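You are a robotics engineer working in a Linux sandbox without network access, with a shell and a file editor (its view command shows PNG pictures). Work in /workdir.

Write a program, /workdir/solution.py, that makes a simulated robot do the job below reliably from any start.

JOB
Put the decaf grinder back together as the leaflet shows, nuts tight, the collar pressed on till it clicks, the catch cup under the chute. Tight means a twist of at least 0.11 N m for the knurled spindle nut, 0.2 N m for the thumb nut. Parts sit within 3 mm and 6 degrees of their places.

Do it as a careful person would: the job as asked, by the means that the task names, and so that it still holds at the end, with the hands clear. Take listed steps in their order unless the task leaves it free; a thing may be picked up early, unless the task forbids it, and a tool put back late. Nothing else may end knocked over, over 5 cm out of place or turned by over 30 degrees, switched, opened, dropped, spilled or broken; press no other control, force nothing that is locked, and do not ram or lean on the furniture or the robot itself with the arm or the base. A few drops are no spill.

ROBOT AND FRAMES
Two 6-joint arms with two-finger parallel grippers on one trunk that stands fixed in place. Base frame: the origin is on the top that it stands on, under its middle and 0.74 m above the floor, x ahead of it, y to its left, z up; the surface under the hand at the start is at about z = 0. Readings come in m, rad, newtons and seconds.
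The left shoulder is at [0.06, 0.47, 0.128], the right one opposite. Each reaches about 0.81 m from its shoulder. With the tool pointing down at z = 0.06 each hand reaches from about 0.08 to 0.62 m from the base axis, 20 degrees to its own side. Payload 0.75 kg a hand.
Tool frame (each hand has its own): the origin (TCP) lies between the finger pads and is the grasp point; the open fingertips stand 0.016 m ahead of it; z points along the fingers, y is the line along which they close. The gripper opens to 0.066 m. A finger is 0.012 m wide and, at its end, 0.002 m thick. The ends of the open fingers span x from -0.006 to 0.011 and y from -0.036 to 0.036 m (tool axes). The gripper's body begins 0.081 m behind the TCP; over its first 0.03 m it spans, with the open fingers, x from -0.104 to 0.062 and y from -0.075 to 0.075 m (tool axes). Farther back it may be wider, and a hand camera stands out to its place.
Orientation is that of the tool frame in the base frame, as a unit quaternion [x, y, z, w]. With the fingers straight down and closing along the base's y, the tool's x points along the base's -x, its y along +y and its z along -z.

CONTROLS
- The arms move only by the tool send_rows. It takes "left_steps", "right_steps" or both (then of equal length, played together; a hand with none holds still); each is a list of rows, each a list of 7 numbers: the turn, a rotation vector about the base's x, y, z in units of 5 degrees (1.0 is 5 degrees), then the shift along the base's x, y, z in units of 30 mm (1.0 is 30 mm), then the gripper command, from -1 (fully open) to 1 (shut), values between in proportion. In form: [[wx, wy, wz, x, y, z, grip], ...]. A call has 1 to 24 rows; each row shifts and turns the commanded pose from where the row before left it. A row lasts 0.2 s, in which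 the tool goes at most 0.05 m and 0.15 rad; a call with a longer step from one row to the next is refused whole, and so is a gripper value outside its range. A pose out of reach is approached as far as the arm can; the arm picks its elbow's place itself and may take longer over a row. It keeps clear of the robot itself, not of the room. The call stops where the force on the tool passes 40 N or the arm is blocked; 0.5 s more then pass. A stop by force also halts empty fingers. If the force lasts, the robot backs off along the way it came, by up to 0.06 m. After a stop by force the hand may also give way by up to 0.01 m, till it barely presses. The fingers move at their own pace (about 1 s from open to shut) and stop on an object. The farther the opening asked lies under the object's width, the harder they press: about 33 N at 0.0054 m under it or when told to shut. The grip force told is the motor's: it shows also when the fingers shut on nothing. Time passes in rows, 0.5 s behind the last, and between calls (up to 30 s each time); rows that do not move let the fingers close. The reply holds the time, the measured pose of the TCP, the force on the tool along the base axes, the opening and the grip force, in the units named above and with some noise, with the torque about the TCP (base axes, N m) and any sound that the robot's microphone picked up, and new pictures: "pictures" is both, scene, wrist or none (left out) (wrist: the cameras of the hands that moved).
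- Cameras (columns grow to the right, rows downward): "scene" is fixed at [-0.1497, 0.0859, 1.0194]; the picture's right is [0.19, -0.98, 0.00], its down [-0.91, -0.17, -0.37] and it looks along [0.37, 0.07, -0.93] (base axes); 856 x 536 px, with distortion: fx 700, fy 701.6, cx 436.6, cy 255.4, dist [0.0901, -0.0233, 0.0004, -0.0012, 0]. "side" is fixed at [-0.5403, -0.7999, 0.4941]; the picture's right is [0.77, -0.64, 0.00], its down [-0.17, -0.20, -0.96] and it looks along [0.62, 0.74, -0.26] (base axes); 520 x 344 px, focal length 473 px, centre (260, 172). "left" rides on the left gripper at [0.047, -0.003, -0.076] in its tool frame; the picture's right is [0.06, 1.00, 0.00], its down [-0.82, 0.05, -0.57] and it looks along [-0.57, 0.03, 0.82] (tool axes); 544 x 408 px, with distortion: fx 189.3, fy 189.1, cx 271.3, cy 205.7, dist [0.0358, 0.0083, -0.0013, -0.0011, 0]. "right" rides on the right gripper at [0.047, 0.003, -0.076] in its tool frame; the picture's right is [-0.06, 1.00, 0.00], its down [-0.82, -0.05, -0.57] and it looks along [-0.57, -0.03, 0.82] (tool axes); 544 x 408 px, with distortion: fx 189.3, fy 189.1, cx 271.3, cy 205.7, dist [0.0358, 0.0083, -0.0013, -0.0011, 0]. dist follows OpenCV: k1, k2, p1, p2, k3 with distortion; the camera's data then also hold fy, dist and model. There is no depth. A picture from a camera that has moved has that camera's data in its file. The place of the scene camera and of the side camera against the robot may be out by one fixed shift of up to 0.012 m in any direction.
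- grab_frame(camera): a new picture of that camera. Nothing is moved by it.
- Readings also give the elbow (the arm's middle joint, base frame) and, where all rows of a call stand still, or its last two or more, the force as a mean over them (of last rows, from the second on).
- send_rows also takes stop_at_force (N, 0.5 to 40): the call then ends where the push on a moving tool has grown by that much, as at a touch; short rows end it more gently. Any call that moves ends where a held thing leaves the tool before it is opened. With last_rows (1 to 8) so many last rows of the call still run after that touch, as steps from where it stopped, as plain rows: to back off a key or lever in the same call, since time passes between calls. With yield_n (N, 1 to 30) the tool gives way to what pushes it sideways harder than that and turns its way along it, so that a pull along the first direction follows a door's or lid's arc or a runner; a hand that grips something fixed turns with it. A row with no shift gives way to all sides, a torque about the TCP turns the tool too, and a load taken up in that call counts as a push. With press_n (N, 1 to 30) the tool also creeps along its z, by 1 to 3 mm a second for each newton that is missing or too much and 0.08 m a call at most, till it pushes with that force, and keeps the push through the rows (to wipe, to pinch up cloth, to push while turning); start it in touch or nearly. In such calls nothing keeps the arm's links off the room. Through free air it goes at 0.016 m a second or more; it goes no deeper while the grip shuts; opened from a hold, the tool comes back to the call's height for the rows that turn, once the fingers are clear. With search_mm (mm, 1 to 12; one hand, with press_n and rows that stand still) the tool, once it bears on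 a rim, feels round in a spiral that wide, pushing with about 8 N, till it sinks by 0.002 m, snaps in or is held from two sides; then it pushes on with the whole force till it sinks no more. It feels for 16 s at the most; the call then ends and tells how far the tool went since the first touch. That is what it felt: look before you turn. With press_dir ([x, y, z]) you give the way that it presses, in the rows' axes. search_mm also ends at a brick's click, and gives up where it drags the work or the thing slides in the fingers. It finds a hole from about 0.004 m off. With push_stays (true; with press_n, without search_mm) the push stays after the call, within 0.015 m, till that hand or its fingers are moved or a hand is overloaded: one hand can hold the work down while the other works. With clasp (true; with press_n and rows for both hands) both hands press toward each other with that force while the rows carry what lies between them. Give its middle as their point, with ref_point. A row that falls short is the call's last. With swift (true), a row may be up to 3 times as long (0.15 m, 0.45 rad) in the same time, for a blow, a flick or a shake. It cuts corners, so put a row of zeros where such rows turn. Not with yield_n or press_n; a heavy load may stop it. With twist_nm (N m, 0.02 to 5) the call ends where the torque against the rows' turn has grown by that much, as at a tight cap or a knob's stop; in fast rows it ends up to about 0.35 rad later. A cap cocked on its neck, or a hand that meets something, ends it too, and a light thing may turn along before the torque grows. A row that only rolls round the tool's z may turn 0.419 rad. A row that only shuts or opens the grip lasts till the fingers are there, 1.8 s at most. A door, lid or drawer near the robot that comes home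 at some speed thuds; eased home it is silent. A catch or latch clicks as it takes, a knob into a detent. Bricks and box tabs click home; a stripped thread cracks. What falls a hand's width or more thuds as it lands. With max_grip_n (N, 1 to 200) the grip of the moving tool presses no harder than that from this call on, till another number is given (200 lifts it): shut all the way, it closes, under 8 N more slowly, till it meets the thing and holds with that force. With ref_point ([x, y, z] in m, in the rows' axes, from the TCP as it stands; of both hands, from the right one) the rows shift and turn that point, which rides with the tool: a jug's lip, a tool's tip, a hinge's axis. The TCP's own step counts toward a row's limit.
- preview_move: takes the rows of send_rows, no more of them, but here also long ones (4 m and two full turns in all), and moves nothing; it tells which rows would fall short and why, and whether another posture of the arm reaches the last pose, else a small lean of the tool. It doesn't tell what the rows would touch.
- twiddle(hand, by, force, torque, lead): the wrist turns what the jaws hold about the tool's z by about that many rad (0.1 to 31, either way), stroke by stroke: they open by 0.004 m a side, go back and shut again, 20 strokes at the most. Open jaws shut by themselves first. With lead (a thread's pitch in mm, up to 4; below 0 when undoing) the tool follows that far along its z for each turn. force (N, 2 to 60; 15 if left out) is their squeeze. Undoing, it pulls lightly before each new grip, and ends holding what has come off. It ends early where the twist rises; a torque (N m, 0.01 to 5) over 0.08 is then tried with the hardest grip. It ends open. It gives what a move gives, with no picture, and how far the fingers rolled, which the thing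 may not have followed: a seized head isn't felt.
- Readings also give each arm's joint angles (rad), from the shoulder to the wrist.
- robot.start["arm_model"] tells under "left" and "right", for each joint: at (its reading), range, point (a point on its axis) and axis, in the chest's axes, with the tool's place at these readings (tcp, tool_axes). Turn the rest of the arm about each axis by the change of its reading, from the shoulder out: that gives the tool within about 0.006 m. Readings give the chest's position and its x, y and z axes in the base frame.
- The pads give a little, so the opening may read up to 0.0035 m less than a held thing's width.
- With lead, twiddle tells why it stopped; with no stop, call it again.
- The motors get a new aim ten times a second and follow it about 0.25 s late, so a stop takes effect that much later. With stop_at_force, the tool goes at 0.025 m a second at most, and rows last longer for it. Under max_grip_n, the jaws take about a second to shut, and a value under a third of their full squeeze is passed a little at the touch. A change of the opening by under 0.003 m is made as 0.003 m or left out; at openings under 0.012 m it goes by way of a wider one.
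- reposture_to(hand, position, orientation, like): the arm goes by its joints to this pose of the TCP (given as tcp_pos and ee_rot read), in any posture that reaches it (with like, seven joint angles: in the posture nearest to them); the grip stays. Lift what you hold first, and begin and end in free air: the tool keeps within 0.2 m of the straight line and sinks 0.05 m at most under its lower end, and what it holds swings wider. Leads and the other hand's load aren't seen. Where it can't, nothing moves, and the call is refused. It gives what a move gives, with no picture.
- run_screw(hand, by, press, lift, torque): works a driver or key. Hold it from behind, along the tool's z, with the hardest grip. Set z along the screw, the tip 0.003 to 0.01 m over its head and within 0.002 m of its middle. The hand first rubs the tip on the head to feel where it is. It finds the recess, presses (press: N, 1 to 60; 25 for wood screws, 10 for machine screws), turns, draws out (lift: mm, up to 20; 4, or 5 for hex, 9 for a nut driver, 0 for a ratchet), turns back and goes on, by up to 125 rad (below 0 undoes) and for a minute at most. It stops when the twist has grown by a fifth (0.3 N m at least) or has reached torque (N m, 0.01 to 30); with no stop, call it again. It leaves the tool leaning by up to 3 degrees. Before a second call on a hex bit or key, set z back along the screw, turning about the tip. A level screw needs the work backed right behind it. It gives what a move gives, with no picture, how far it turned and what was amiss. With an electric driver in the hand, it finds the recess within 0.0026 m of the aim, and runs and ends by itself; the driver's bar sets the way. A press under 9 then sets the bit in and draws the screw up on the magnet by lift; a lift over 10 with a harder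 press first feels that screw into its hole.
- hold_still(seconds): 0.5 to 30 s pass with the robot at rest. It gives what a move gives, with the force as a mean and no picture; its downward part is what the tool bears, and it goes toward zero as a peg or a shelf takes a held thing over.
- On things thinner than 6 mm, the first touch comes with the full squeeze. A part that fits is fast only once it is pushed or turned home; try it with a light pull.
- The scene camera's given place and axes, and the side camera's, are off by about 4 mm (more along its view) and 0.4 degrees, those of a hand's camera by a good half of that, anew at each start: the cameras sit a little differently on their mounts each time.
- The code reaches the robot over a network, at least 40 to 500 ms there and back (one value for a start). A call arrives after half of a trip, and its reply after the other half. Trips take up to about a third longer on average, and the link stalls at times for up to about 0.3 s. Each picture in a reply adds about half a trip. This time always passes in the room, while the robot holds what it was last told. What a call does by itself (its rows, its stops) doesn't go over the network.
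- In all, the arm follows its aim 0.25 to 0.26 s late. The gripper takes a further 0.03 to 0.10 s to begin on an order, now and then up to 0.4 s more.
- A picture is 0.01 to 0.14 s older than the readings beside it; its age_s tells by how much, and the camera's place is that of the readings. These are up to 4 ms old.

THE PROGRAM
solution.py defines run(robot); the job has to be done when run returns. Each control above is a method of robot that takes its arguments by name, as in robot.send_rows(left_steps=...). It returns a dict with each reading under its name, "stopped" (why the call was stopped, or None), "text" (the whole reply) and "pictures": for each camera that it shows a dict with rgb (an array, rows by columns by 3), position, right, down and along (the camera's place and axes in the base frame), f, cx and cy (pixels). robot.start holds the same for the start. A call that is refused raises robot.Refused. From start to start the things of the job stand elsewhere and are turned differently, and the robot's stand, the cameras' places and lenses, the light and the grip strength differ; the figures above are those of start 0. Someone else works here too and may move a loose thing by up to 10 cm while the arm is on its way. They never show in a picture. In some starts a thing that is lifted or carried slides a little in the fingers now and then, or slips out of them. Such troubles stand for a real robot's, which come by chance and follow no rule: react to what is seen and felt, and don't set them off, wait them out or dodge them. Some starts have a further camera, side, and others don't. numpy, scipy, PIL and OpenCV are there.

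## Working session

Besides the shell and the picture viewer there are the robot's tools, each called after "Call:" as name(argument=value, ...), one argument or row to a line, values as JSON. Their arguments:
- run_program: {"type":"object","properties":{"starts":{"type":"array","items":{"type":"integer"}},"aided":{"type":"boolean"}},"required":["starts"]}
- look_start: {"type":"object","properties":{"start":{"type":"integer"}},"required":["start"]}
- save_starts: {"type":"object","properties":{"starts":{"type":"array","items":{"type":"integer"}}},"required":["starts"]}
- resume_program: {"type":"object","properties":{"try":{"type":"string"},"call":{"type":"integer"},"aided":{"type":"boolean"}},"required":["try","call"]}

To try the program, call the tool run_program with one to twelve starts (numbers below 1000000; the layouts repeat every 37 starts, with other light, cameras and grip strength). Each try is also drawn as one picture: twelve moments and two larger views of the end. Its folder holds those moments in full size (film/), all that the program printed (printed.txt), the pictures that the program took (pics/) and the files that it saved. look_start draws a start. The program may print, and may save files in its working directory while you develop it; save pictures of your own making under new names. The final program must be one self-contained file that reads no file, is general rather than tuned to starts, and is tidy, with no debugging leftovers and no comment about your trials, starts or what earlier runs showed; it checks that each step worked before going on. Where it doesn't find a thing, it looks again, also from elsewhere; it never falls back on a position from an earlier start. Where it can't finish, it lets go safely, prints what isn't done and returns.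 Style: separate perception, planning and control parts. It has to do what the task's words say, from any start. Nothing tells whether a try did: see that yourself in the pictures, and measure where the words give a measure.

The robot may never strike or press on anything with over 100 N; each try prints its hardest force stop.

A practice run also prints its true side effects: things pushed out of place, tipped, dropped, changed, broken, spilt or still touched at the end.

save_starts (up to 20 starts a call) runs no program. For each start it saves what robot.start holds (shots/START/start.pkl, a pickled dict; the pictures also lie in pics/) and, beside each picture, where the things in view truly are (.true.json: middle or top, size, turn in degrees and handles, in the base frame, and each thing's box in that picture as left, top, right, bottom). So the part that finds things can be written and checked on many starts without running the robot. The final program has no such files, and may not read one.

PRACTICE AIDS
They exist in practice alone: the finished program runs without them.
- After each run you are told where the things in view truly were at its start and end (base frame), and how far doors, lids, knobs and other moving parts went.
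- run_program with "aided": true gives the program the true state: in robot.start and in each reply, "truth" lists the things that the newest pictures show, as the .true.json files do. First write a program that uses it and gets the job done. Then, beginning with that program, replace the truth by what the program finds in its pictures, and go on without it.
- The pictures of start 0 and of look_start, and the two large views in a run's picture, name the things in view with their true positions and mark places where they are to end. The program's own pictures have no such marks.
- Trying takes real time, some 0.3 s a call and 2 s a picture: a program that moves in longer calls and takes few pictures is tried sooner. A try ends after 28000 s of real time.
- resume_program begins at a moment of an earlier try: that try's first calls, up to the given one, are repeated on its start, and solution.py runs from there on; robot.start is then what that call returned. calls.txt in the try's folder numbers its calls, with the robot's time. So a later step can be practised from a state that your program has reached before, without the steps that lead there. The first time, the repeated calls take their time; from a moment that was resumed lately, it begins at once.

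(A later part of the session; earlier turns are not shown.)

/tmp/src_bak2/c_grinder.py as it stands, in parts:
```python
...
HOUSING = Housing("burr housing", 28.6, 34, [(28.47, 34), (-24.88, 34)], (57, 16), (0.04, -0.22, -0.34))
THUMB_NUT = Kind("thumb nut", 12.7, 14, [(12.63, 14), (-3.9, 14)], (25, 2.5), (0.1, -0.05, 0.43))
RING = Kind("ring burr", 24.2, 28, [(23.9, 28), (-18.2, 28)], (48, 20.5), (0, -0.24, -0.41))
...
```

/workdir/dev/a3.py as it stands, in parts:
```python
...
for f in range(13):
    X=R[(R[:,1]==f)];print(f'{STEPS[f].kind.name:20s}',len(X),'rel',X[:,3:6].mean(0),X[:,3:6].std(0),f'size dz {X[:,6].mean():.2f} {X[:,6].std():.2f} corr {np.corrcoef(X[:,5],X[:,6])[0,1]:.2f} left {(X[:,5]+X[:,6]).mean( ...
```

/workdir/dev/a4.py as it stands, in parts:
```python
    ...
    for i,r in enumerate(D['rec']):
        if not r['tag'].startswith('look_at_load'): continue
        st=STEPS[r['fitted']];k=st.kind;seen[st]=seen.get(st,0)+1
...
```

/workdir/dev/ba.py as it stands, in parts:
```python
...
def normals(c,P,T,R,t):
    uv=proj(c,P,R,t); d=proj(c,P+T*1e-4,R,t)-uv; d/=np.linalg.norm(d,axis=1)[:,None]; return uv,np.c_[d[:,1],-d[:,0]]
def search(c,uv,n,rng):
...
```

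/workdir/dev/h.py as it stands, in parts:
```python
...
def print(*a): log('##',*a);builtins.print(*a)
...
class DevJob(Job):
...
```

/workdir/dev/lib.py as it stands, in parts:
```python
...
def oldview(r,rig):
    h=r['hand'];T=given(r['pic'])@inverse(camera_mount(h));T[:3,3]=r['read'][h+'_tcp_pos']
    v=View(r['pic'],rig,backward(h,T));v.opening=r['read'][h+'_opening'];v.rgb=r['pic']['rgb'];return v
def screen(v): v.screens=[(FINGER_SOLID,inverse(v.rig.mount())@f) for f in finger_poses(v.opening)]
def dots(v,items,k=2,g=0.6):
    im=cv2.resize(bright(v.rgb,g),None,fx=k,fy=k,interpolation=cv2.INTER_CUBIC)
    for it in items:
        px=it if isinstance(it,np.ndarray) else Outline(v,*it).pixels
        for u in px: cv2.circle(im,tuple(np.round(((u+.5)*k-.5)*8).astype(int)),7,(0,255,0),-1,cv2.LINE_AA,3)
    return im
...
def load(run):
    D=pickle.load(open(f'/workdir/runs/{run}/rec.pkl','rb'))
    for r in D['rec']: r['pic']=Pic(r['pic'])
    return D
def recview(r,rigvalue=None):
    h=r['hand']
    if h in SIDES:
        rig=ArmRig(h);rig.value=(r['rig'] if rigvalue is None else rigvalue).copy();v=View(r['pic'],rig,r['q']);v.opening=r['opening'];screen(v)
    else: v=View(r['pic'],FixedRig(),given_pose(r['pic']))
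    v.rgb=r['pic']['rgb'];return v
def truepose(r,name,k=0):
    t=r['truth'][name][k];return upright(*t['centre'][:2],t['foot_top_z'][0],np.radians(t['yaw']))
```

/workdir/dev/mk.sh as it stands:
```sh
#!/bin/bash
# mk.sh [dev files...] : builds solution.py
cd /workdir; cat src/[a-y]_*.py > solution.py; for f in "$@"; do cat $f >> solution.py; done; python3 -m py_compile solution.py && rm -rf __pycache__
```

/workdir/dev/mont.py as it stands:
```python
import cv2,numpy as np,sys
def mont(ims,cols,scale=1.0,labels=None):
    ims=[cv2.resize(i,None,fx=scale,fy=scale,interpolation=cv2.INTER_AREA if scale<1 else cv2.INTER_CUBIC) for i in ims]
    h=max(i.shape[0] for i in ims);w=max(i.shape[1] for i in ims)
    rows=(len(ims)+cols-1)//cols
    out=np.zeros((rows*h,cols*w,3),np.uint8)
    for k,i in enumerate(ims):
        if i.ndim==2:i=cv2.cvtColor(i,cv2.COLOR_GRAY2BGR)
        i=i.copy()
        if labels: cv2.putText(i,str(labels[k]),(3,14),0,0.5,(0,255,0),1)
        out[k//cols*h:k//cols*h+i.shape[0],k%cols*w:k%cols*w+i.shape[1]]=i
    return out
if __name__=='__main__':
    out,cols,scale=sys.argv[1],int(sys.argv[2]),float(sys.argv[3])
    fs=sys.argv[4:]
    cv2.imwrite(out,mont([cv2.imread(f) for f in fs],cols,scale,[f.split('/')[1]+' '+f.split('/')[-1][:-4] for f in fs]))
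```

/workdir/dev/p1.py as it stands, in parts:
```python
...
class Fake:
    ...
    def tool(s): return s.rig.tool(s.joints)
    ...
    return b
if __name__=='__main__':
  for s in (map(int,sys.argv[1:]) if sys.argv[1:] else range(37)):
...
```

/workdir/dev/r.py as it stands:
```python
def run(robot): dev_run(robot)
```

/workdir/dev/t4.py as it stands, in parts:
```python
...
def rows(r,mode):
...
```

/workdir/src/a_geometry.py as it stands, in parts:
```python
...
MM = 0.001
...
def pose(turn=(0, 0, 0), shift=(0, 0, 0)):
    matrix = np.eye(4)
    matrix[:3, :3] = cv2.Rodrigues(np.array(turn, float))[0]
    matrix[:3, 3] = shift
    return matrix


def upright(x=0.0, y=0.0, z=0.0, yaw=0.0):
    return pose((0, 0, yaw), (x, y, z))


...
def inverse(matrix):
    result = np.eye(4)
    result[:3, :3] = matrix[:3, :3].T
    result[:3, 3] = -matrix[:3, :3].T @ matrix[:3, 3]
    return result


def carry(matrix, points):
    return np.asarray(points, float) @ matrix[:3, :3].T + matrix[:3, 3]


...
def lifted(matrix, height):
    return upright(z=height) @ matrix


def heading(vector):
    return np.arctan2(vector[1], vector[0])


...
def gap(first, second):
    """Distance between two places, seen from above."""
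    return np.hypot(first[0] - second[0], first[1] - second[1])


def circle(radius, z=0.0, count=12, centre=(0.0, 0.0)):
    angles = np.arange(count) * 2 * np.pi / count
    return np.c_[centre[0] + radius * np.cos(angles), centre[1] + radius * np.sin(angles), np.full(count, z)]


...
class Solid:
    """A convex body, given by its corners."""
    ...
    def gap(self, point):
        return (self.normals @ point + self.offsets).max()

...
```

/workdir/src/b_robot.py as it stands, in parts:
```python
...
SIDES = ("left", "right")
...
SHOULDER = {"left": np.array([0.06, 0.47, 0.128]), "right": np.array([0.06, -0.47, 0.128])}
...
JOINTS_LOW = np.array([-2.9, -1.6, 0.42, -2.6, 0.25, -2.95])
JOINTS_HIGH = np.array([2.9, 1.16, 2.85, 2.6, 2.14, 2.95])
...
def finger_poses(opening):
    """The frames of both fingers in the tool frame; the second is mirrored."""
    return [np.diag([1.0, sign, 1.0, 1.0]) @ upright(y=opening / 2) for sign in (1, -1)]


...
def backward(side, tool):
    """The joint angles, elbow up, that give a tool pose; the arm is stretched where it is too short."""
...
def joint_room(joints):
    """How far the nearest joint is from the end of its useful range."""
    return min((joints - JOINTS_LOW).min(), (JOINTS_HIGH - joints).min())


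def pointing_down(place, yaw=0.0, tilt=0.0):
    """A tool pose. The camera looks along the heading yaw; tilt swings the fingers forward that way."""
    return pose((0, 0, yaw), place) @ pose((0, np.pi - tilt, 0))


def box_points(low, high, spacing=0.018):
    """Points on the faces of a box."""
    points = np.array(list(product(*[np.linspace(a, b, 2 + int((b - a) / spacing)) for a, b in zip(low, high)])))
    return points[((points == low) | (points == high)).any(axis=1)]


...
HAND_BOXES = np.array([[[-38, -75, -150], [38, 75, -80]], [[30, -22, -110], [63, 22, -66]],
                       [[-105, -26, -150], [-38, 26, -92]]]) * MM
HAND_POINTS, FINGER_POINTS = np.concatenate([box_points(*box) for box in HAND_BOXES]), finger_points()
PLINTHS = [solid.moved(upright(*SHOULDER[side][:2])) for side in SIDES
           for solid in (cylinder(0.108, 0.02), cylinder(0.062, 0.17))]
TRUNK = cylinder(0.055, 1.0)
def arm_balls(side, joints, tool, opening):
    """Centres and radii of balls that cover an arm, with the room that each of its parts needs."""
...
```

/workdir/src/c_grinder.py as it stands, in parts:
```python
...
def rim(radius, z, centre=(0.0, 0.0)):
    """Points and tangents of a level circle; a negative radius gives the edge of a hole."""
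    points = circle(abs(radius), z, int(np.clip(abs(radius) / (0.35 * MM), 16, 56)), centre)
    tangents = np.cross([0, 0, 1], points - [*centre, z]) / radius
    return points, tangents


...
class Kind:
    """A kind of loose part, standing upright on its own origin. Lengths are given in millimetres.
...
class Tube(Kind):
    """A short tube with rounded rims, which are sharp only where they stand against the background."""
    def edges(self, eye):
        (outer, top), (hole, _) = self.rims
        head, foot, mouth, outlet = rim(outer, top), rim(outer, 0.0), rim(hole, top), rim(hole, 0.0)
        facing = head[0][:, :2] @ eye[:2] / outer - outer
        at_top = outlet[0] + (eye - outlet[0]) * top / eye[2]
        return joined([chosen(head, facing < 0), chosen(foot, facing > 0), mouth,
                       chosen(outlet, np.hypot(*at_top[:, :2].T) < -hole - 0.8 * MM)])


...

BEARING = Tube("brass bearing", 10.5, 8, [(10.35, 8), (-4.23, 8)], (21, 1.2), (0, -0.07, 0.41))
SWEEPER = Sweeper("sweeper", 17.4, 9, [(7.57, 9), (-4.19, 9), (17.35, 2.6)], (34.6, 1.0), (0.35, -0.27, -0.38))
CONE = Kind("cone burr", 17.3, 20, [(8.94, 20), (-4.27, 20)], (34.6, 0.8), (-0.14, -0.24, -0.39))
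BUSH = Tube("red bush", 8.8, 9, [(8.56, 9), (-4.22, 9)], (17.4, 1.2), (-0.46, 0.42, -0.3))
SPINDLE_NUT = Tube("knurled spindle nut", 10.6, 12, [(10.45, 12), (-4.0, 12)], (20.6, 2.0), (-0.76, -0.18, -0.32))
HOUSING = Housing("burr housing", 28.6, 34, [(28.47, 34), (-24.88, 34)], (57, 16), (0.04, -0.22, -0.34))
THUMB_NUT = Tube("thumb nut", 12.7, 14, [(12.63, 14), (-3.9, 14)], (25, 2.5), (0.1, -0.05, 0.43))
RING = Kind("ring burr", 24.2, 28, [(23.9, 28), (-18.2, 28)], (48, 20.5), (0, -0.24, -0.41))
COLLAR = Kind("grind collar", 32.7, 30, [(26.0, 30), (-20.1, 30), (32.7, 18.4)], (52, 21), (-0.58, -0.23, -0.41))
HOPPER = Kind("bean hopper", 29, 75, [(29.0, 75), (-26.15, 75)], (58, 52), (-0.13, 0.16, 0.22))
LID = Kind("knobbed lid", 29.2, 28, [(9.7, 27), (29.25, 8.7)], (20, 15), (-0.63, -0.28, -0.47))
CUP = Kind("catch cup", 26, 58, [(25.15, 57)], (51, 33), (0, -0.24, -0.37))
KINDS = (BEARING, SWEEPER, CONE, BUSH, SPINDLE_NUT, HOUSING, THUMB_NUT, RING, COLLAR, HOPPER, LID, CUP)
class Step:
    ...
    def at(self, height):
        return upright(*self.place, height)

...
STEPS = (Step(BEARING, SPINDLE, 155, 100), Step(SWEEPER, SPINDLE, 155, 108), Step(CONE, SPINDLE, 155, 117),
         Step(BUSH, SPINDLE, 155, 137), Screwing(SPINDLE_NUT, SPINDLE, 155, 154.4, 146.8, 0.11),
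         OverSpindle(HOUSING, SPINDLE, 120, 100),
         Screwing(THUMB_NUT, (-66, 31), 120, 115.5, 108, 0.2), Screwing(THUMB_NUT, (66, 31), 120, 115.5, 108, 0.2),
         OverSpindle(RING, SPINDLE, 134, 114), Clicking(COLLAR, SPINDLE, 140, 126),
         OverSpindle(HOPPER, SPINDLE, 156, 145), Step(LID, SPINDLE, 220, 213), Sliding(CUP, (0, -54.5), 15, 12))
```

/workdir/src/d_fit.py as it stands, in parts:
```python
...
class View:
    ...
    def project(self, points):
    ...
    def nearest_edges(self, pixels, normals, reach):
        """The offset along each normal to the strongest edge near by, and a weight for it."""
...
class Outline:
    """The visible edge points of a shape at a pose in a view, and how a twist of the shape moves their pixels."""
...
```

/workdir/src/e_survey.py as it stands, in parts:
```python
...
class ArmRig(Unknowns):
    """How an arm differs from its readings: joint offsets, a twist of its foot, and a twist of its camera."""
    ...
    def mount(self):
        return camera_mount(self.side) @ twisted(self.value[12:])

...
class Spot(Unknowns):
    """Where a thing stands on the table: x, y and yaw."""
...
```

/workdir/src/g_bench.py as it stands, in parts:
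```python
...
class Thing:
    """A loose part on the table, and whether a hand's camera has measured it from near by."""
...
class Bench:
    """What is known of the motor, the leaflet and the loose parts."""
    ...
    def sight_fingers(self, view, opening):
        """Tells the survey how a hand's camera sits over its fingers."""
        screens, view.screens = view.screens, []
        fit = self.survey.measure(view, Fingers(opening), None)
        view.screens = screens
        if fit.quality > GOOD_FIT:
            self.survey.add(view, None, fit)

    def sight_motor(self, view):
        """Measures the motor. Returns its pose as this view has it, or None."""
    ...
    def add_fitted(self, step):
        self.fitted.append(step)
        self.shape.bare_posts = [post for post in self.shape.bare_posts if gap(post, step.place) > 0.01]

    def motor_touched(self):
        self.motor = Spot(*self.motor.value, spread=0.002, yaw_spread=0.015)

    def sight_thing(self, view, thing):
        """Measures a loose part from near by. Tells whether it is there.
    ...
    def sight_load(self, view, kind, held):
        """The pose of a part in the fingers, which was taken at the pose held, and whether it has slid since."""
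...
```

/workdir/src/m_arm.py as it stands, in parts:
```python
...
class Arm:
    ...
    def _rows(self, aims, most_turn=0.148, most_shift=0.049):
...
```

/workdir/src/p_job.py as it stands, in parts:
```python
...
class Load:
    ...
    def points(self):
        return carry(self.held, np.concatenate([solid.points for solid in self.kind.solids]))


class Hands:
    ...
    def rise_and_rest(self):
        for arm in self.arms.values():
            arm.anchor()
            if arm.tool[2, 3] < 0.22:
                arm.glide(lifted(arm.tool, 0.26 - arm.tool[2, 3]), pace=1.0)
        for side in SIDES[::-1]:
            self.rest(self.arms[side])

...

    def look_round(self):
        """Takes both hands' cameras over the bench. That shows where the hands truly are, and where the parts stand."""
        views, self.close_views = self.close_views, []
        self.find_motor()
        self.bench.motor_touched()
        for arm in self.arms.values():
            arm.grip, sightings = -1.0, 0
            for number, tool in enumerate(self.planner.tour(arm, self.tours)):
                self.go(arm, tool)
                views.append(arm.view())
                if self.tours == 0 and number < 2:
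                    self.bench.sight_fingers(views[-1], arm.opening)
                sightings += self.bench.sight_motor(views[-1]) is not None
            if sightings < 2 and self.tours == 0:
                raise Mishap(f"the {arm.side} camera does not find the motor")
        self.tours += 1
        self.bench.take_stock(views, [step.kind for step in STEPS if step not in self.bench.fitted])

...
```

```bash
cd /workdir && python3 - <<'E'
p='src/c_grinder.py';s=open(p).read()
for a,b in [('[(10.35, 8), (-4.23, 8)]','[(10.45, 8), (-4.47, 8)]'),('[(7.57, 9), (-4.19, 9), (17.35, 2.6)]','[(7.68, 9), (-4.42, 9), (17.45, 2.6)]'),
 ('[(8.94, 20), (-4.27, 20)]','[(8.92, 20), (-4.45, 20)]'),('[(8.56, 9), (-4.22, 9)]','[(8.48, 9), (-4.44, 9)]'),('[(10.45, 12), (-4.0, 12)]','[(10.0, 12), (-4.28, 12)]'),
 ('THUMB_NUT = Tube(','THUMB_NUT = Kind('),('[(12.63, 14), (-3.9, 14)]','[(12.5, 14), (-4.2, 14)]'),('[(28.47, 34), (-24.88, 34)]','[(28.38, 34), (-24.85, 34)]'),
 ('[(23.9, 28), (-18.2, 28)]','[(23.96, 28), (-18.22, 28)]'),('[(26.0, 30), (-20.1, 30), (32.7, 18.4)]','[(25.72, 30), (-20.3, 30), (32.43, 18.4)]'),('[(9.7, 27), (29.25, 8.7)]','[(9.55, 27), (29.2, 8.7)]'),('[(25.15, 57)]','[(25.35, 57)]'),
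 ('rim(hole, 0.0)\n','rim(hole, MM)\n'),('* top / eye[2]','* (top - MM) / (eye[2] - MM)')]:
    assert a in s,a;s=s.replace(a,b)
open(p,'w').write(s)
E
cd dev; export OMP_NUM_THREADS=1 OPENBLAS_NUM_THREADS=1; python3 a6.py; grep -h '"size"' -A3 ../shots/0/pics/*scene*.true.json | tr -d ' \n' | cut -c1-10; python3 - <<'E'
import json,glob
for t in json.load(open(glob.glob('/workdir/shots/0/pics/*scene*.true.json')[0]))['things']: print(t['name'],t['size'],end='; ')
E
```

```text
brass bearing 20 dz 0.39 0.70 q 0.91 0.75 shift [ 0.01 -0.04 -0.02] [0.11 0.04 0.06]
    4.47,1.0,far +0.17 t1.0 | 4.47,8.0,far +0.05 t1.0 | 4.47,8.0,near -0.01 t1.0 | 4.47,8.0,side -0.06 t0.9 | 10.45,0.0,near +0.08 t1.0 | 10.45,0.0,side +0.34 t1.0 | 10.45,8.0,far -0.02 t0.9 | 10.45,8.0,side -0.01 t0.9
sweeper 18 dz 0.56 1.58 q 0.76 0.59 shift [ 0.1  -0.08 -0.06] [0.1  0.05 0.05]
    4.42,9.0,far +0.17 t1.0 | 4.42,9.0,near -0.12 t0.9 | 4.42,9.0,side +0.01 t1.0 | 7.68,9.0,far +0.11 t0.9 | 7.68,9.0,near +0.20 t0.8 | 7.68,9.0,side -0.20 t0.9 | 17.45,2.6,far +0.05 t0.9 | 17.45,2.6,near +0.17 t1.0 | 17.45,2.6,side -0.19 t0.8
cone burr 18 dz -0.10 0.33 q 0.82 0.68 shift [-0.01 -0.02  0.  ] [0.07 0.03 0.04]
    4.45,20.0,far +0.02 t1.0 | 4.45,20.0,near +0.01 t1.0 | 4.45,20.0,side -0.00 t1.0 | 8.92,20.0,far +0.00 t0.8 | 8.92,20.0,near -0.03 t0.7 | 8.92,20.0,side +0.03 t0.8
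red bush 18 dz 0.43 0.72 q 0.84 0.61 shift [ 0.03 -0.03  0.01] [0.06 0.04 0.02]
    4.44,1.0,far +0.26 t1.0 | 4.44,9.0,far +0.03 t0.9 | 4.44,9.0,near +0.02 t1.0 | 4.44,9.0,side -0.22 t0.5 | 8.48,0.0,near +0.02 t1.0 | 8.48,9.0,far -0.08 t1.0 | 8.48,9.0,side +0.33 t0.8
knurled spindle nut 17 dz 0.24 0.31 q 0.79 0.66 shift [-0.23 -0.03 -0.13] [0.08 0.04 0.03]
    4.28,1.0,far +0.27 t1.0 | 4.28,12.0,far +0.07 t0.6 | 4.28,12.0,near +0.02 t0.8 | 4.28,12.0,side -0.21 t0.4 | 10.0,0.0,near +0.01 t1.0 | 10.0,0.0,side +0.13 t0.9 | 10.0,12.0,far -0.09 t1.0 | 10.0,12.0,side +0.00 t1.0
burr housing 17 dz -0.41 0.25 q 0.76 0.62 shift [-0.22  0.02  0.23] [0.13 0.09 0.15]
    24.85,34.0,far +0.04 t1.0 | 24.85,34.0,near +0.08 t0.8 | 24.85,34.0,side +0.11 t0.7 | 28.38,34.0,far -0.11 t0.9 | 28.38,34.0,near -0.04 t0.9 | 28.38,34.0,side -0.03 t1.0
thumb nut 32 dz 0.12 1.56 q 0.76 0.28 shift [-0.19 -0.   -0.08] [0.22 0.07 0.12]
    4.2,14.0,far +0.02 t0.8 | 4.2,14.0,near +0.13 t0.8 | 4.2,14.0,side +0.07 t0.9 | 12.5,14.0,far -0.09 t0.9 | 12.5,14.0,near -0.02 t0.9 | 12.5,14.0,side -0.08 t0.9
ring burr 14 dz 0.36 0.33 q 0.82 0.64 shift [-0.04 -0.03 -0.08] [0.12 0.02 0.11]
    18.22,28.0,far +0.05 t0.9 | 18.22,28.0,near -0.04 t0.9 | 18.22,28.0,side -0.02 t0.9 | 23.96,28.0,far -0.01 t0.9 | 23.96,28.0,near +0.09 t1.0 | 23.96,28.0,side +0.01 t0.9
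grind collar 14 dz -0.37 0.68 q 0.63 0.46 shift [0.05 0.   0.12] [0.14 0.06 0.19]
    20.3,30.0,far +0.18 t0.7 | 20.3,30.0,near -0.15 t0.8 | 20.3,30.0,side +0.03 t0.5 | 25.72,30.0,far -0.17 t0.9 | 25.72,30.0,near +0.06 t0.7 | 25.72,30.0,side -0.24 t0.6 | 32.43,18.4,far +0.01 t1.0 | 32.43,18.4,near -0.01 t0.7 | 32.43,18.4,side -0.17 t0.9
bean hopper 12 dz 0.03 0.69 q 0.75 0.57 shift [-0.04 -0.02 -0.06] [0.26 0.14 0.36]
    26.15,75.0,far -0.63 t0.9 | 26.15,75.0,near -0.67 t0.9 | 26.15,75.0,side -0.04 t0.7 | 29.0,75.0,far -1.09 t0.9 | 29.0,75.0,near -1.17 t0.7 | 29.0,75.0,side -0.22 t1.0
knobbed lid 14 dz 0.07 0.45 q 0.68 0.47 shift [-0.2   0.03 -0.11] [0.19 0.13 0.09]
    9.55,27.0,far -0.11 t0.7 | 9.55,27.0,near -0.07 t0.6 | 9.55,27.0,side -0.09 t0.4 | 29.2,8.7,far +0.00 t1.0 | 29.2,8.7,near +0.03 t0.8 | 29.2,8.7,side -0.10 t1.0
catch cup 11 dz 1.03 1.17 q 0.76 0.53 shift [ 0.06 -0.14 -0.03] [0.22 0.27 0.15]
    25.35,57.0,far +0.12 t0.8 | 25.35,57.0,near +0.11 t1.0 | 25.35,57.0,side +0.09 t0.9
{"time_s":
grinder motor [0.19, 0.182, 0.155]; brass bearing [0.022, 0.021, 0.008]; sweeper [0.035, 0.034, 0.009]; cone burr [0.035, 0.033, 0.02]; red bush [0.018, 0.017, 0.009]; burr housing [0.157, 0.057, 0.034]; ring burr [0.049, 0.048, 0.028]; bean hopper [0.058, 0.057, 0.075]; knobbed lid [0.058, 0.058, 0.028]; catch cup [0.052, 0.052, 0.058]; knurled spindle nut [0.021, 0.02, 0.012]; thumb nut [0.026, 0.025, 0.014]; thumb nut [0.026, 0.025, 0.014]; grind collar [0.065, 0.065, 0.03]; grinder leaflet [0.42, 0.193, 0.265]; 
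```

```bash
cd /workdir/dev && cat > a7.py <<'E'
# replay of the whole chain of estimates on recorded runs; error of part against its place, from the truth
from lib import *
import multiprocessing as mp
def replay(run):
    D=load(run);rows=[];b=Bench();rigs={h:ArmRig(h) for h in SIDES};fing={h:0 for h in SIDES};thing=None;held=None;seen={};tour=-1;lastcall=0
    for i,r in enumerate(D['rec']):
        h=r['hand'];tag=r['tag'].split()[0]
        if h not in SIDES or r['motor'] is None: continue
        if b.motor is None: b.motor=Spot(*r['motor'])
        while len(b.fitted)<r['fitted']: b.add_fitted(STEPS[len(b.fitted)])
        v=recview(r);v.rig=rigs[h];screen(v);st=STEPS[min(r['fitted'],12)];k=st.kind
        if tag=='look_round':
            if r['tour']!=tour: b.motor_touched();tour=r['tour']
            if r['tour']>0 and h=='right': continue
            if fing[h]<2: b.sight_fingers(v,r['opening']);fing[h]+=1
            b.sight_motor(v)
        elif tag=='sight':
            T=v.rig.tool(r['q']);t=min(r['truth'][k.name],key=lambda t:gap(t['centre'],T[:3,3]))
            if thing is None or thing.kind is not k or held is not None or gap(thing.spot.value,t['centre'])>.012:
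                thing=Thing(k,Spot(t['centre'][0]+.003,t['centre'][1],np.radians(t['yaw'])+(np.pi/4*0 if k is SWEEPER else 0)))
            held=None;b.sight_thing(v,thing);lastcall=r['call']
        elif tag=='look_at_load' and thing is not None:
            if held is None:
                g=next(x for n,c,kw,x in D['trace'] if n>lastcall and kw.get(h+'_steps',[[0]*7])[0][6]==1)
                q=backward(h,pose(Rotation.from_quat(g[h+'_ee_rot']).as_rotvec(),g[h+'_tcp_pos']))
                held=inverse(v.rig.tool(q))@thing.spot.pose();held=pose((held[1,2]/held[2,2],0,0))@held;held[1,3]=0;n=0
            now,slid=b.sight_load(v,k,held);v.screens+=[(s,inverse(v.rig.mount())@now) for s in k.solids]
            if gap((v.rig.tool(r['q'])@now)[:3,3],carry(b.motor.pose(),[*st.place,0]))>.04: continue
            n+=1;b.motor_touched();m=b.sight_motor(v);T=v.rig.tool(r['q'])
            t=min(r['truth'][k.name],key=lambda t:gap(t['centre'],(T@now)[:3,3]));tm=r['truth']['grinder motor'][0]
            if n!=2 or m is None or t['call']!=r['call'] or slid: continue
            est=carry(T@now,[0,0,k.height/2])-carry(m,st.at(st.entry)[:3,3]);tc=np.r_[t['centre'][:2],(np.sum(t['foot_top_z'])+t['centre'][2])/3]
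            tru=tc-carry(upright(*tm['centre'][:2],0,np.radians(tm['yaw'])),st.at(st.entry)[:3,3]);A=upright(yaw=heading(T[:3,0]))[:3,:3]
            rows.append((run.split('start')[1],r['fitted'],*((est-tru)@A*1000),*b.last))
    return rows
if __name__=='__main__':
    runs=[p.split('/')[-1] for a in sys.argv[1:] for p in sorted(glob.glob(f'/workdir/runs/{a}*'))]
    R=np.array(sum(mp.Pool(2).map(replay,runs,1),[]),float);pickle.dump(R,open('/tmp/a7.pkl','wb'))
    for f in range(13):
        X=R[R[:,1]==f]
        if len(X): print(f'{STEPS[f].kind.name:20s}',len(X),'mean',X[:,2:5].mean(0),'sd',X[:,2:5].std(0),'max',np.abs(X[:,2:4]).max(0),'motor q',X[:,5].min().round(2),'share',X[:,6].min().round(2))
E
export OMP_NUM_THREADS=1 OPENBLAS_NUM_THREADS=1; time python3 a7.py 030 031
```

```text
brass bearing        22 mean [0.65 0.18 0.48] sd [0.58 0.52 0.78] max [1.94 1.52] motor q 0.84 share 0.43
sweeper              18 mean [0.52 0.21 0.13] sd [0.58 0.54 0.71] max [2.06 1.36] motor q 0.82 share 0.54
cone burr            19 mean [ 0.31  0.32 -0.04] sd [0.64 0.53 0.5 ] max [1.4  1.21] motor q 0.84 share 0.52
red bush             18 mean [0.53 0.14 0.2 ] sd [0.73 0.34 0.52] max [1.8  0.91] motor q 0.87 share 0.51
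knurled spindle nut  17 mean [0.74 0.32 0.16] sd [0.54 0.38 0.68] max [1.73 1.01] motor q 0.8 share 0.5
burr housing         17 mean [ 0.18  0.13 -0.  ] sd [0.68 0.6  0.41] max [1.59 1.33] motor q 0.85 share 0.3
thumb nut            17 mean [0.45 0.   0.1 ] sd [0.62 0.53 0.51] max [1.9  1.36] motor q 0.82 share 0.3
thumb nut            15 mean [0.21 0.07 0.26] sd [0.75 0.52 0.55] max [1.4  1.23] motor q 0.9 share 0.17
ring burr            14 mean [ 0.02  0.29 -0.01] sd [0.6  0.42 0.44] max [1.19 1.37] motor q 0.83 share 0.28
grind collar         14 mean [ 0.31  0.36 -0.05] sd [0.69 0.65 0.56] max [1.41 2.34] motor q 0.82 share 0.22
bean hopper          15 mean [0.3  0.19 0.01] sd [0.6  0.5  0.33] max [1.24 1.04] motor q 0.82 share 0.17
knobbed lid          13 mean [-0.06  0.57  0.12] sd [0.7  0.62 0.64] max [1.39 1.35] motor q 0.84 share 0.17
catch cup            12 mean [-0.37  0.01  0.29] sd [1.87 0.68 0.58] max [4.37 1.52] motor q 0.73 share 0.19
real	3m6.169s
user	5m47.362s
sys	0m2.806s
```

```bash
cd /workdir/dev && grep -h "fitted \[" ../runs/03[01]_start*/log.txt | python3 -c "
import sys,re,numpy as np
L=[]
for l in sys.stdin:
    m=re.search(r'local \[(.*?)\] z \[(.*?),',l)
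    if m: L.append([*map(float,m.group(1).split()),float(m.group(2))])
L=np.array(L)
for name,k in (('spindle',(abs(L[:,0])<5)&(L[:,1]>0)&(L[:,2]<.15)),('-',L[:,0]<-50),('+',L[:,0]>50)): print(name,k.sum(),L[k,:2].mean(0).round(2),L[k,:2].std(0).round(2))
"; cat > a8.py <<'E'
from lib import *
ims=[];O={}
for run in sorted(glob.glob('/workdir/runs/03[01]_start*')):
    D=load(run.split('/')[-1]);seen={}
    for i,r in enumerate(D['rec']):
        if not r['tag'].startswith('look_at_load') or r['fitted'] not in(0,2,3,6): continue
        st=STEPS[r['fitted']];k=st.kind;v=recview(r);T=v.rig.tool(r['q']);M=Spot(*r['motor']).pose()
        if gap((T@r['held'])[:3,3],carry(M,[*st.place,0]))>.01: continue
        seen[k]=seen.get(k,0)+1
        if seen[k]>2: continue
        b=Bench();b.motor=Spot(*r['motor'],.002,.015)
        for s in STEPS[:r['fitted']]: b.add_fitted(s)
        v.rig.guess=v.rig.value.copy();v.rig.spread=v.rig.spread*.05
        v.screens+=[(s,inverse(v.rig.mount())@r['held']) for s in k.solids]
        m=b.sight_motor(v)
        if m is None: continue
        place=inverse(v.camera)@m;o=Outline(v,b.shape,place);off,tr=v.nearest_edges(o.pixels,o.normals,1.5)
        for name,sel in (('spindle',o.points[:,2]>.15),('stud',abs(o.points[:,2]-.1193)<1e-4),('body',(o.points[:,2]<.11)&(o.points[:,2]>.03)),('low',o.points[:,2]<.03)):
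            O.setdefault((name,r['fitted'],seen[k]),[]).append((sel.sum(),np.average(off[sel],weights=tr[sel]+1e-6) if sel.any() else np.nan))
        if r['fitted']==0 and len(ims)<12:
            K=8;im=dots(v,[(b.shape,place)],k=K);c=(v.project(carry(place,[0,.031,.155]))*K).astype(int);ims.append(im[c[1]-140:c[1]+140,c[0]-140:c[0]+140])
for k,x in sorted(O.items()): x=np.array(x);print(k,f'n {x[:,0].mean():.0f} off {np.nanmean(x[:,1]):.2f} {np.nanstd(x[:,1]):.2f}')
cv2.imwrite('v/a.png',mont(ims,6,1,['']*12))
E
export OMP_NUM_THREADS=1 OPENBLAS_NUM_THREADS=1; python3 a8.py 2>&1 | grep -v Warn | paste - - 
```

```text
spindle 145 [-0.05 31.03] [0.58 0.53]
- 16 [-65.93  31.04] [0.45 0.51]
+ 14 [66.   30.82] [0.46 0.56]
  for k,x in sorted(O.items()): x=np.array(x);print(k,f'n {x[:,0].mean():.0f} off {np.nanmean(x[:,1]):.2f} {np.nanstd(x[:,1]):.2f}')	  var = nanvar(a, axis=axis, dtype=dtype, out=out, ddof=ddof,
('body', 0, 1) n 22 off -0.07 0.12	('body', 0, 2) n 23 off -0.07 0.13
('body', 2, 1) n 19 off -0.03 0.14	('body', 2, 2) n 22 off -0.04 0.15
('body', 3, 1) n 23 off -0.06 0.12	('body', 3, 2) n 24 off -0.09 0.13
('body', 6, 1) n 14 off -0.02 0.12	('body', 6, 2) n 14 off -0.03 0.08
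('low', 0, 1) n 33 off -0.07 0.14	('low', 0, 2) n 27 off -0.09 0.13
('low', 2, 1) n 33 off -0.07 0.16	('low', 2, 2) n 27 off -0.10 0.17
('low', 3, 1) n 33 off -0.08 0.14	('low', 3, 2) n 29 off -0.10 0.16
('low', 6, 1) n 19 off -0.03 0.09	('low', 6, 2) n 17 off -0.03 0.10
('spindle', 0, 1) n 1 off -0.07 0.50	('spindle', 0, 2) n 0 off nan nan
('spindle', 2, 1) n 0 off nan nan	('spindle', 2, 2) n 0 off nan nan
('spindle', 3, 1) n 0 off nan nan	('spindle', 3, 2) n 0 off nan nan
('spindle', 6, 1) n 0 off nan nan	('spindle', 6, 2) n 0 off nan nan
('stud', 0, 1) n 10 off 0.06 0.20	('stud', 0, 2) n 10 off 0.01 0.21
('stud', 2, 1) n 10 off 0.06 0.20	('stud', 2, 2) n 10 off 0.05 0.23
('stud', 3, 1) n 9 off -0.01 0.18	('stud', 3, 2) n 9 off -0.01 0.20
('stud', 6, 1) n 2 off -0.28 0.40	('stud', 6, 2) n 2 off -0.00 0.75
```

```bash
cd /workdir && cat > dev/e_self.py <<'E'
def run(robot):
    import re
    j=DevJob(robot);j.rise_and_rest();a=j.arms['left'];out=[];rng=np.random.default_rng(1)
    def probe(T):
        q=backward('left',T)
        if joint_room(q)<0.02: return
        mid=backward('left',lifted(T,max(0,.26-T[2,3])));mid=np.clip(mid,JOINTS_LOW,JOINTS_HIGH);mid[5]=q[5]
        course=np.r_[np.linspace(a.aim,mid,6)[1:],[backward('left',lifted(T,h)) for h in np.linspace(max(0.01,.26-T[2,3]),0,4)[1:]]]
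        try: t=robot.preview_move(left_steps=a._rows(course,np.inf,np.inf))['text']
        except robot.Refused as e: t='REFUSED '+str(e)
        out.append((T,q,a.grip,t[:500]))
    n=0
    while len(out)<1300 and n<20000:
        n+=1
        if len(out)%3: 
            r,phi=rng.uniform(.09,.24),rng.uniform(-1.7,1.0);p=SHOULDER['left']*[1,1,0]+[r*np.cos(phi),r*np.sin(phi),rng.choice([.018,.018,.03,.05,.075,.12])]
        else:
            r,phi=rng.uniform(.07,.24),rng.uniform(-.9,1.5);p=np.array([r*np.cos(phi),r*np.sin(phi),rng.choice([.018,.018,.05,.075,.14,.24])])
        probe(pointing_down(p,heading(p-SHOULDER['left'])+rng.uniform(-2.8,2.8),rng.choice([0,0,0,-.2,.2,-.4,.4,-.6,.6])))
    pickle.dump(out,open('self.pkl','wb'));print(len(out),sum('every row' in o[3] for o in out))
E
dev/mk.sh dev/h.py dev/e_self.py
```

```text
(no output)
```

Call:
run_program(
  starts=[12],
  aided=true,
)

```text
start 12: the program ran to its end; ended at 303 s after 1304 calls; force stops 0; side effects: none; picture: runs/032_start12/film.png
truly, at the start (base frame, m): grinder motor middle [0.333, 0.283, 0.078], turned 97.0 degrees; brass bearing middle [0.328, 0.459, 0.004], turned -133.0 degrees; sweeper middle [0.193, 0.408, 0.005], turned 164.0 degrees; cone burr middle [0.324, 0.541, 0.01], turned 134.0 degrees; red bush middle [0.197, 0.193, 0.005], turned -176.0 degrees; burr housing middle [0.195, 0.602, 0.017], turned 19.0 degrees; ring burr middle [0.131, 0.02, 0.014], turned 163.0 degrees; bean hopper middle [0.407, -0.013, 0.038], turned -153.0 degrees; knobbed lid middle [0.124, 0.146, 0.014], turned -142.0 degrees; catch cup middle [0.323, -0.126, 0.029], turned 44.0 degrees; knurled spindle nut middle [0.152, 0.34, 0.006], turned -71.0 degrees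; thumb nut middle [0.311, -0.006, 0.007], turned -109.0 degrees; thumb nut middle [0.52, 0.074, 0.007], turned 166.0 degrees; grind collar middle [0.305, 0.093, 0.015], turned -56.0 degrees; tap handle middle [0.285, -0.33, 0.07], turned 90.0 degrees; tap handle middle [0.345, -0.33, 0.07], turned 90.0 degrees
truly, at the end (base frame, m): grinder motor middle [0.333, 0.283, 0.078], turned 97.0 degrees; brass bearing middle [0.328, 0.459, 0.004], turned -133.0 degrees; sweeper middle [0.193, 0.408, 0.005], turned 164.0 degrees; cone burr middle [0.324, 0.541, 0.01], turned 134.0 degrees; red bush middle [0.197, 0.193, 0.005], turned -176.0 degrees; burr housing middle [0.195, 0.602, 0.017], turned 19.0 degrees; ring burr middle [0.131, 0.02, 0.014], turned 163.0 degrees; bean hopper middle [0.407, -0.013, 0.038], turned -153.0 degrees; knobbed lid middle [0.124, 0.146, 0.014], turned -142.0 degrees; catch cup middle [0.323, -0.126, 0.029], turned 44.0 degrees; knurled spindle nut middle [0.152, 0.34, 0.006], turned -71.0 degrees; thumb nut middle [0.311, -0.006, 0.007], turned -109.0 degrees; thumb nut middle [0.52, 0.074, 0.007], turned 166.0 degrees; grind collar middle [0.305, 0.093, 0.015], turned -56.0 degrees; tap handle middle [0.225, -0.33, 0.07], turned 90.0 degrees; tap handle middle [0.285, -0.33, 0.07], turned 90.0 degrees
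1300 956
```

```bash
cd /workdir/dev && cat > b1.py <<'E'
from lib import *
import re,collections
O=pickle.load(open('../runs/032_start12/self.pkl','rb'))
C=collections.Counter(re.sub(r'[\d.]+|row [\d, ]+','',o[3][:260]) for o in O)
for k,n in C.most_common(8): print(n,k[:230].replace('\n',' '))
own=[PLINTHS[0],PLINTHS[1],TRUNK]
rows=[]
for T,q,g,t in O:
    c,r=arm_balls('left',q,T,.066);G=[((s.normals@c.T+s.offsets[:,None]).max(0)-r).min() for s in own]
    rows.append(('every row' in t,"robot's body" in t,gap(T[:3,3],SHOULDER['left'])<.245,*G,q[2]))
R=np.array(rows,float)
for near in (1,0):
    X=R[R[:,2]==near];g=X[:,3:6].min(1)
    for a,b in zip([-1,-.02,-.01,0,.01,.02,.03,.04,.05,.06],[-.02,-.01,0,.01,.02,.03,.04,.05,.06,1]):
        k=(g>=a)&(g<b);print(near,a,k.sum(),'ok',int(X[k,0].sum()),'body',int(X[k,1].sum()),end=' | ')
    print()
E
python3 b1.py
```

```text
956 every row is in reach
207 left hand would fall short: (: the arm would meet the robot's body; short by  m and  rad; no clear posture reaches the last pose from here)
36 left hand would fall short: (: the arm would meet the robot's body; short by  m and  rad; no clear posture reaches the last pose from here; it does with the tool turned by [, , ] rad about the base axes)
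34 left hand would fall short: (: the arm would meet the robot's body; short by  m and  rad; no clear posture reaches the last pose from here; it does with the tool turned by [-, , ] rad about the base axes)
20 left hand would fall short: (: the arm would meet the robot's body; short by  m and  rad; no clear posture reaches the last pose from here; it does with the tool turned by [-, , -] rad about the base axes)
11 left hand would fall short: (: the arm would meet the robot's body; short by  m and  rad; no clear posture reaches the last pose from here; it does with the tool turned by [, , -] rad about the base axes)
9 left hand would fall short: (: the arm would meet the robot's body; short by  m and  rad; no clear posture reaches the last pose from here; it does with the tool turned by [-, -, ] rad about the base axes)
7 left hand would fall short: (: the arm would meet the robot's body; short by  m and  rad; another posture of the arm reaches the last pose)
1 -1 76 ok 4 body 72 | 1 -0.02 82 ok 14 body 68 | 1 -0.01 76 ok 22 body 54 | 1 0 85 ok 29 body 56 | 1 0.01 104 ok 63 body 41 | 1 0.02 84 ok 80 body 4 | 1 0.03 79 ok 79 body 0 | 1 0.04 76 ok 75 body 1 | 1 0.05 77 ok 77 body 0 | 1 0.06 127 ok 127 body 0 | 
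0 -1 137 ok 92 body 41 | 0 -0.02 28 ok 27 body 0 | 0 -0.01 32 ok 32 body 0 | 0 0 29 ok 29 body 0 | 0 0.01 27 ok 27 body 0 | 0 0.02 25 ok 25 body 0 | 0 0.03 26 ok 24 body 0 | 0 0.04 29 ok 29 body 0 | 0 0.05 27 ok 27 body 0 | 0 0.06 74 ok 74 body 0 | 
```

```bash
cd /workdir/dev && cat > b2.py <<'E'
from lib import *
O=pickle.load(open('../runs/032_start12/self.pkl','rb'))
groups=[box_points(*b,0.012) for b in HAND_BOXES]+[np.concatenate([carry(f,FINGER_POINTS) for f in finger_poses(.066)])]
for near in (1,0):
    X=[o for o in O if (gap(o[0][:3,3],SHOULDER['left'])<.245)==near];ok=np.array(['every row' in o[3] for o in X])
    c=SHOULDER['left']*[1,1,0]*near
    # occupancy: free points in (radius, z) per group and direction
    im=[]
    for gi,g in enumerate(groups):
        P=np.array([carry(o[0],g)-c for o in X]);r=np.hypot(P[...,0],P[...,1]);ang=np.arctan2(P[...,1],P[...,0])
        print('near' if near else 'trunk',['body','camera','back','fingers'][gi],'least free radius by height',[f"{int(z*1000)}:{r[ok][(P[ok][...,2]>=z)&(P[ok][...,2]<z+.02)].min(initial=1)*1000:.0f}" for z in np.r_[np.arange(0,.2,.02),.24,.3,.36]])
        print('    by direction',[f"{int(np.degrees(a))}:{r[ok][(ang[ok]>=a)&(ang[ok]<a+.35)&(P[ok][...,2]<(.03 if gi==3 else .13))].min(initial=1)*1000:.0f}" for a in np.arange(-2.1,1.6,.35)])
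E
python3 b2.py | sed "s/'//g"
```

```text
near body least free radius by height [0:1000, 20:1000, 40:1000, 60:106, 80:94, 100:78, 120:57, 140:49, 160:27, 180:7, 240:6, 300:1000, 360:1000]
    by direction [-120:105, -100:88, -80:89, -60:92, -40:97, -20:98, 0:98, 20:75, 40:85, 60:105, 80:133]
near camera least free radius by height [0:1000, 20:154, 40:118, 60:111, 80:78, 100:78, 120:78, 140:39, 160:26, 180:22, 240:65, 300:1000, 360:1000]
    by direction [-120:104, -100:83, -80:86, -60:90, -40:86, -20:81, 0:78, 20:81, 40:94, 60:124, 80:168]
near back least free radius by height [0:1000, 20:211, 40:123, 60:113, 80:95, 100:55, 120:53, 140:44, 160:41, 180:40, 240:17, 300:90, 360:1000]
    by direction [-120:55, -100:78, -80:94, -60:73, -40:59, -20:53, 0:59, 20:67, 40:104, 60:110, 80:118]
near fingers least free radius by height [0:110, 20:108, 40:107, 60:103, 80:98, 100:61, 120:52, 140:27, 160:20, 180:17, 240:1000, 300:1000, 360:1000]
    by direction [-120:149, -100:113, -80:109, -60:115, -40:131, -20:130, 0:127, 20:131, 40:130, 60:142, 80:1000]
trunk body least free radius by height [0:1000, 20:1000, 40:1000, 60:41, 80:28, 100:15, 120:9, 140:2, 160:3, 180:2, 240:1, 300:4, 360:2]
    by direction [-120:1000, -100:58, -80:29, -60:18, -40:21, -20:9, 0:28, 20:16, 40:10, 60:20, 80:30]
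trunk camera least free radius by height [0:1000, 20:43, 40:34, 60:27, 80:12, 100:11, 120:11, 140:11, 160:21, 180:8, 240:3, 300:0, 360:72]
    by direction [-120:1000, -100:39, -80:43, -60:50, -40:24, -20:16, 0:25, 20:21, 40:11, 60:19, 80:27]
trunk back least free radius by height [0:1000, 20:82, 40:75, 60:68, 80:33, 100:20, 120:20, 140:20, 160:4, 180:4, 240:11, 300:14, 360:2]
    by direction [-120:1000, -100:141, -80:110, -60:24, -40:33, -20:20, 0:21, 20:21, 40:30, 60:28, 80:29]
trunk fingers least free radius by height [0:65, 20:58, 40:51, 60:33, 80:33, 100:27, 120:23, 140:23, 160:21, 180:12, 240:29, 300:5, 360:1000]
    by direction [-120:1000, -100:1000, -80:1000, -60:77, -40:76, -20:76, 0:72, 20:71, 40:63, 60:68, 80:80]
```

View /workdir/start0/pics/000_side.png

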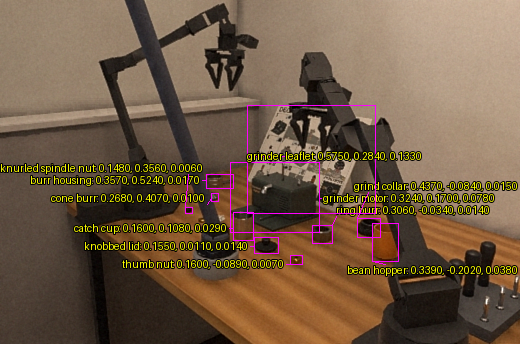

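```bash
cd /workdir/dev && cat > b3.py <<'E'
from lib import *
O=pickle.load(open('../runs/032_start12/self.pkl','rb'))
def data(near):
    X=[o for o in O if (gap(o[0][:3,3],SHOULDER['left'])<.245)==near and('every row' in o[3] or 'body' in o[3])];ok=np.array(['every row' in o[3] for o in X])
    B=[arm_balls('left',o[1],o[0],.066) for o in X];return ok,np.array([b[0] for b in B]).astype(np.float32),B[0][1]
def gaps(S,P,r): return np.min([((P@s.normals.T.astype(np.float32)+s.offsets.astype(np.float32)).max(2)-r).min(1) for s in S],axis=0)
def opt(make,x,ok,P,r):
    def loss(x):
        g=gaps(make(x),P,r)*1000;return np.logaddexp(0,np.where(ok,-g,g)/1.5).clip(0,6).sum()
    best=loss(x)
    for d in (8,4,2,2):
        for _ in range(2):
            for i in range(len(x)):
                for sg in (1,-1):
                    y=x.copy();y[i]+=sg*d;l=loss(y)
                    if l<best: best,x=l,y
    g=gaps(make(x),P,r)*1000;print(x,round(best),'refused with gap',np.sort(g[~ok])[-14:].round(),'ok with gap',np.sort(g[ok])[:14].round())
ok,P,r=data(1);P-=SHOULDER['left']*[1,1,0]
opt(lambda x:[Solid(np.r_[circle(x[0]*MM),circle(x[1]*MM,x[2]*MM)]),Solid(np.r_[circle(x[3]*MM),circle(x[3]*MM,x[4]*MM)])],np.array([125.,105,75,75,135]),ok,P,r)
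ok,P,r=data(0)
opt(lambda x:[Solid(np.r_[circle(x[0]*MM),circle(x[0]*MM,x[1]*MM)]),Solid(np.r_[circle(x[2]*MM,0,centre=(x[5]*MM,x[6]*MM)),circle(x[2]*MM,1,centre=(x[3]*10*MM,x[4]*10*MM))])],np.array([55.,25,25,-15,8,0,0]),ok,P,r)
E
export OMP_NUM_THREADS=1 OPENBLAS_NUM_THREADS=1; time python3 b3.py; python3 - <<'E'
import pickle
for s in (0,12,16,27,5,11):
    d=pickle.load(open(f'/workdir/shots/{s}/start.pkl','rb'));print(s,d['pictures']['scene']['position'],d['chest position'])
E
```

```text
[117. 111.  75.  51. 135.] 86 refused with gap [2. 2. 2. 2. 2. 3. 3. 3. 3. 4. 4. 4. 4. 5.] ok with gap [-6. -5. -5. -5. -3. -3. -3. -3. -2. -2. -2. -1. -1. -0.]
[ 57.  41.   7. -23.  -8.  14.  20.] 32 refused with gap [-5. -5. -5. -5. -5. -4. -4. -3. -0. -0.  3. 13. 17. 19.] ok with gap [-11.  -1.  -0.   1.   1.   1.   2.   2.   3.   4.   4.   4.   4.   4.]
0 [-0.1497  0.0859  1.0194] [-0.0001, 0.0001, 0.1279]
12 [ 0.1342 -0.0588  1.2168] [0.0001, 0.0, 0.128]
16 [ 0.067  -0.0297  1.0045] [0.0001, -0.0, 0.128]
27 [0.2314 0.039  1.0924] [-0.0001, -0.0, 0.1278]
5 [ 0.2058 -0.0819  1.1845] [-0.0, -0.0, 0.128]
11 [-0.243   0.2136  1.4539] [-0.0, 0.0001, 0.1279]
real	0m11.075s
user	0m10.430s
sys	0m0.631s
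```

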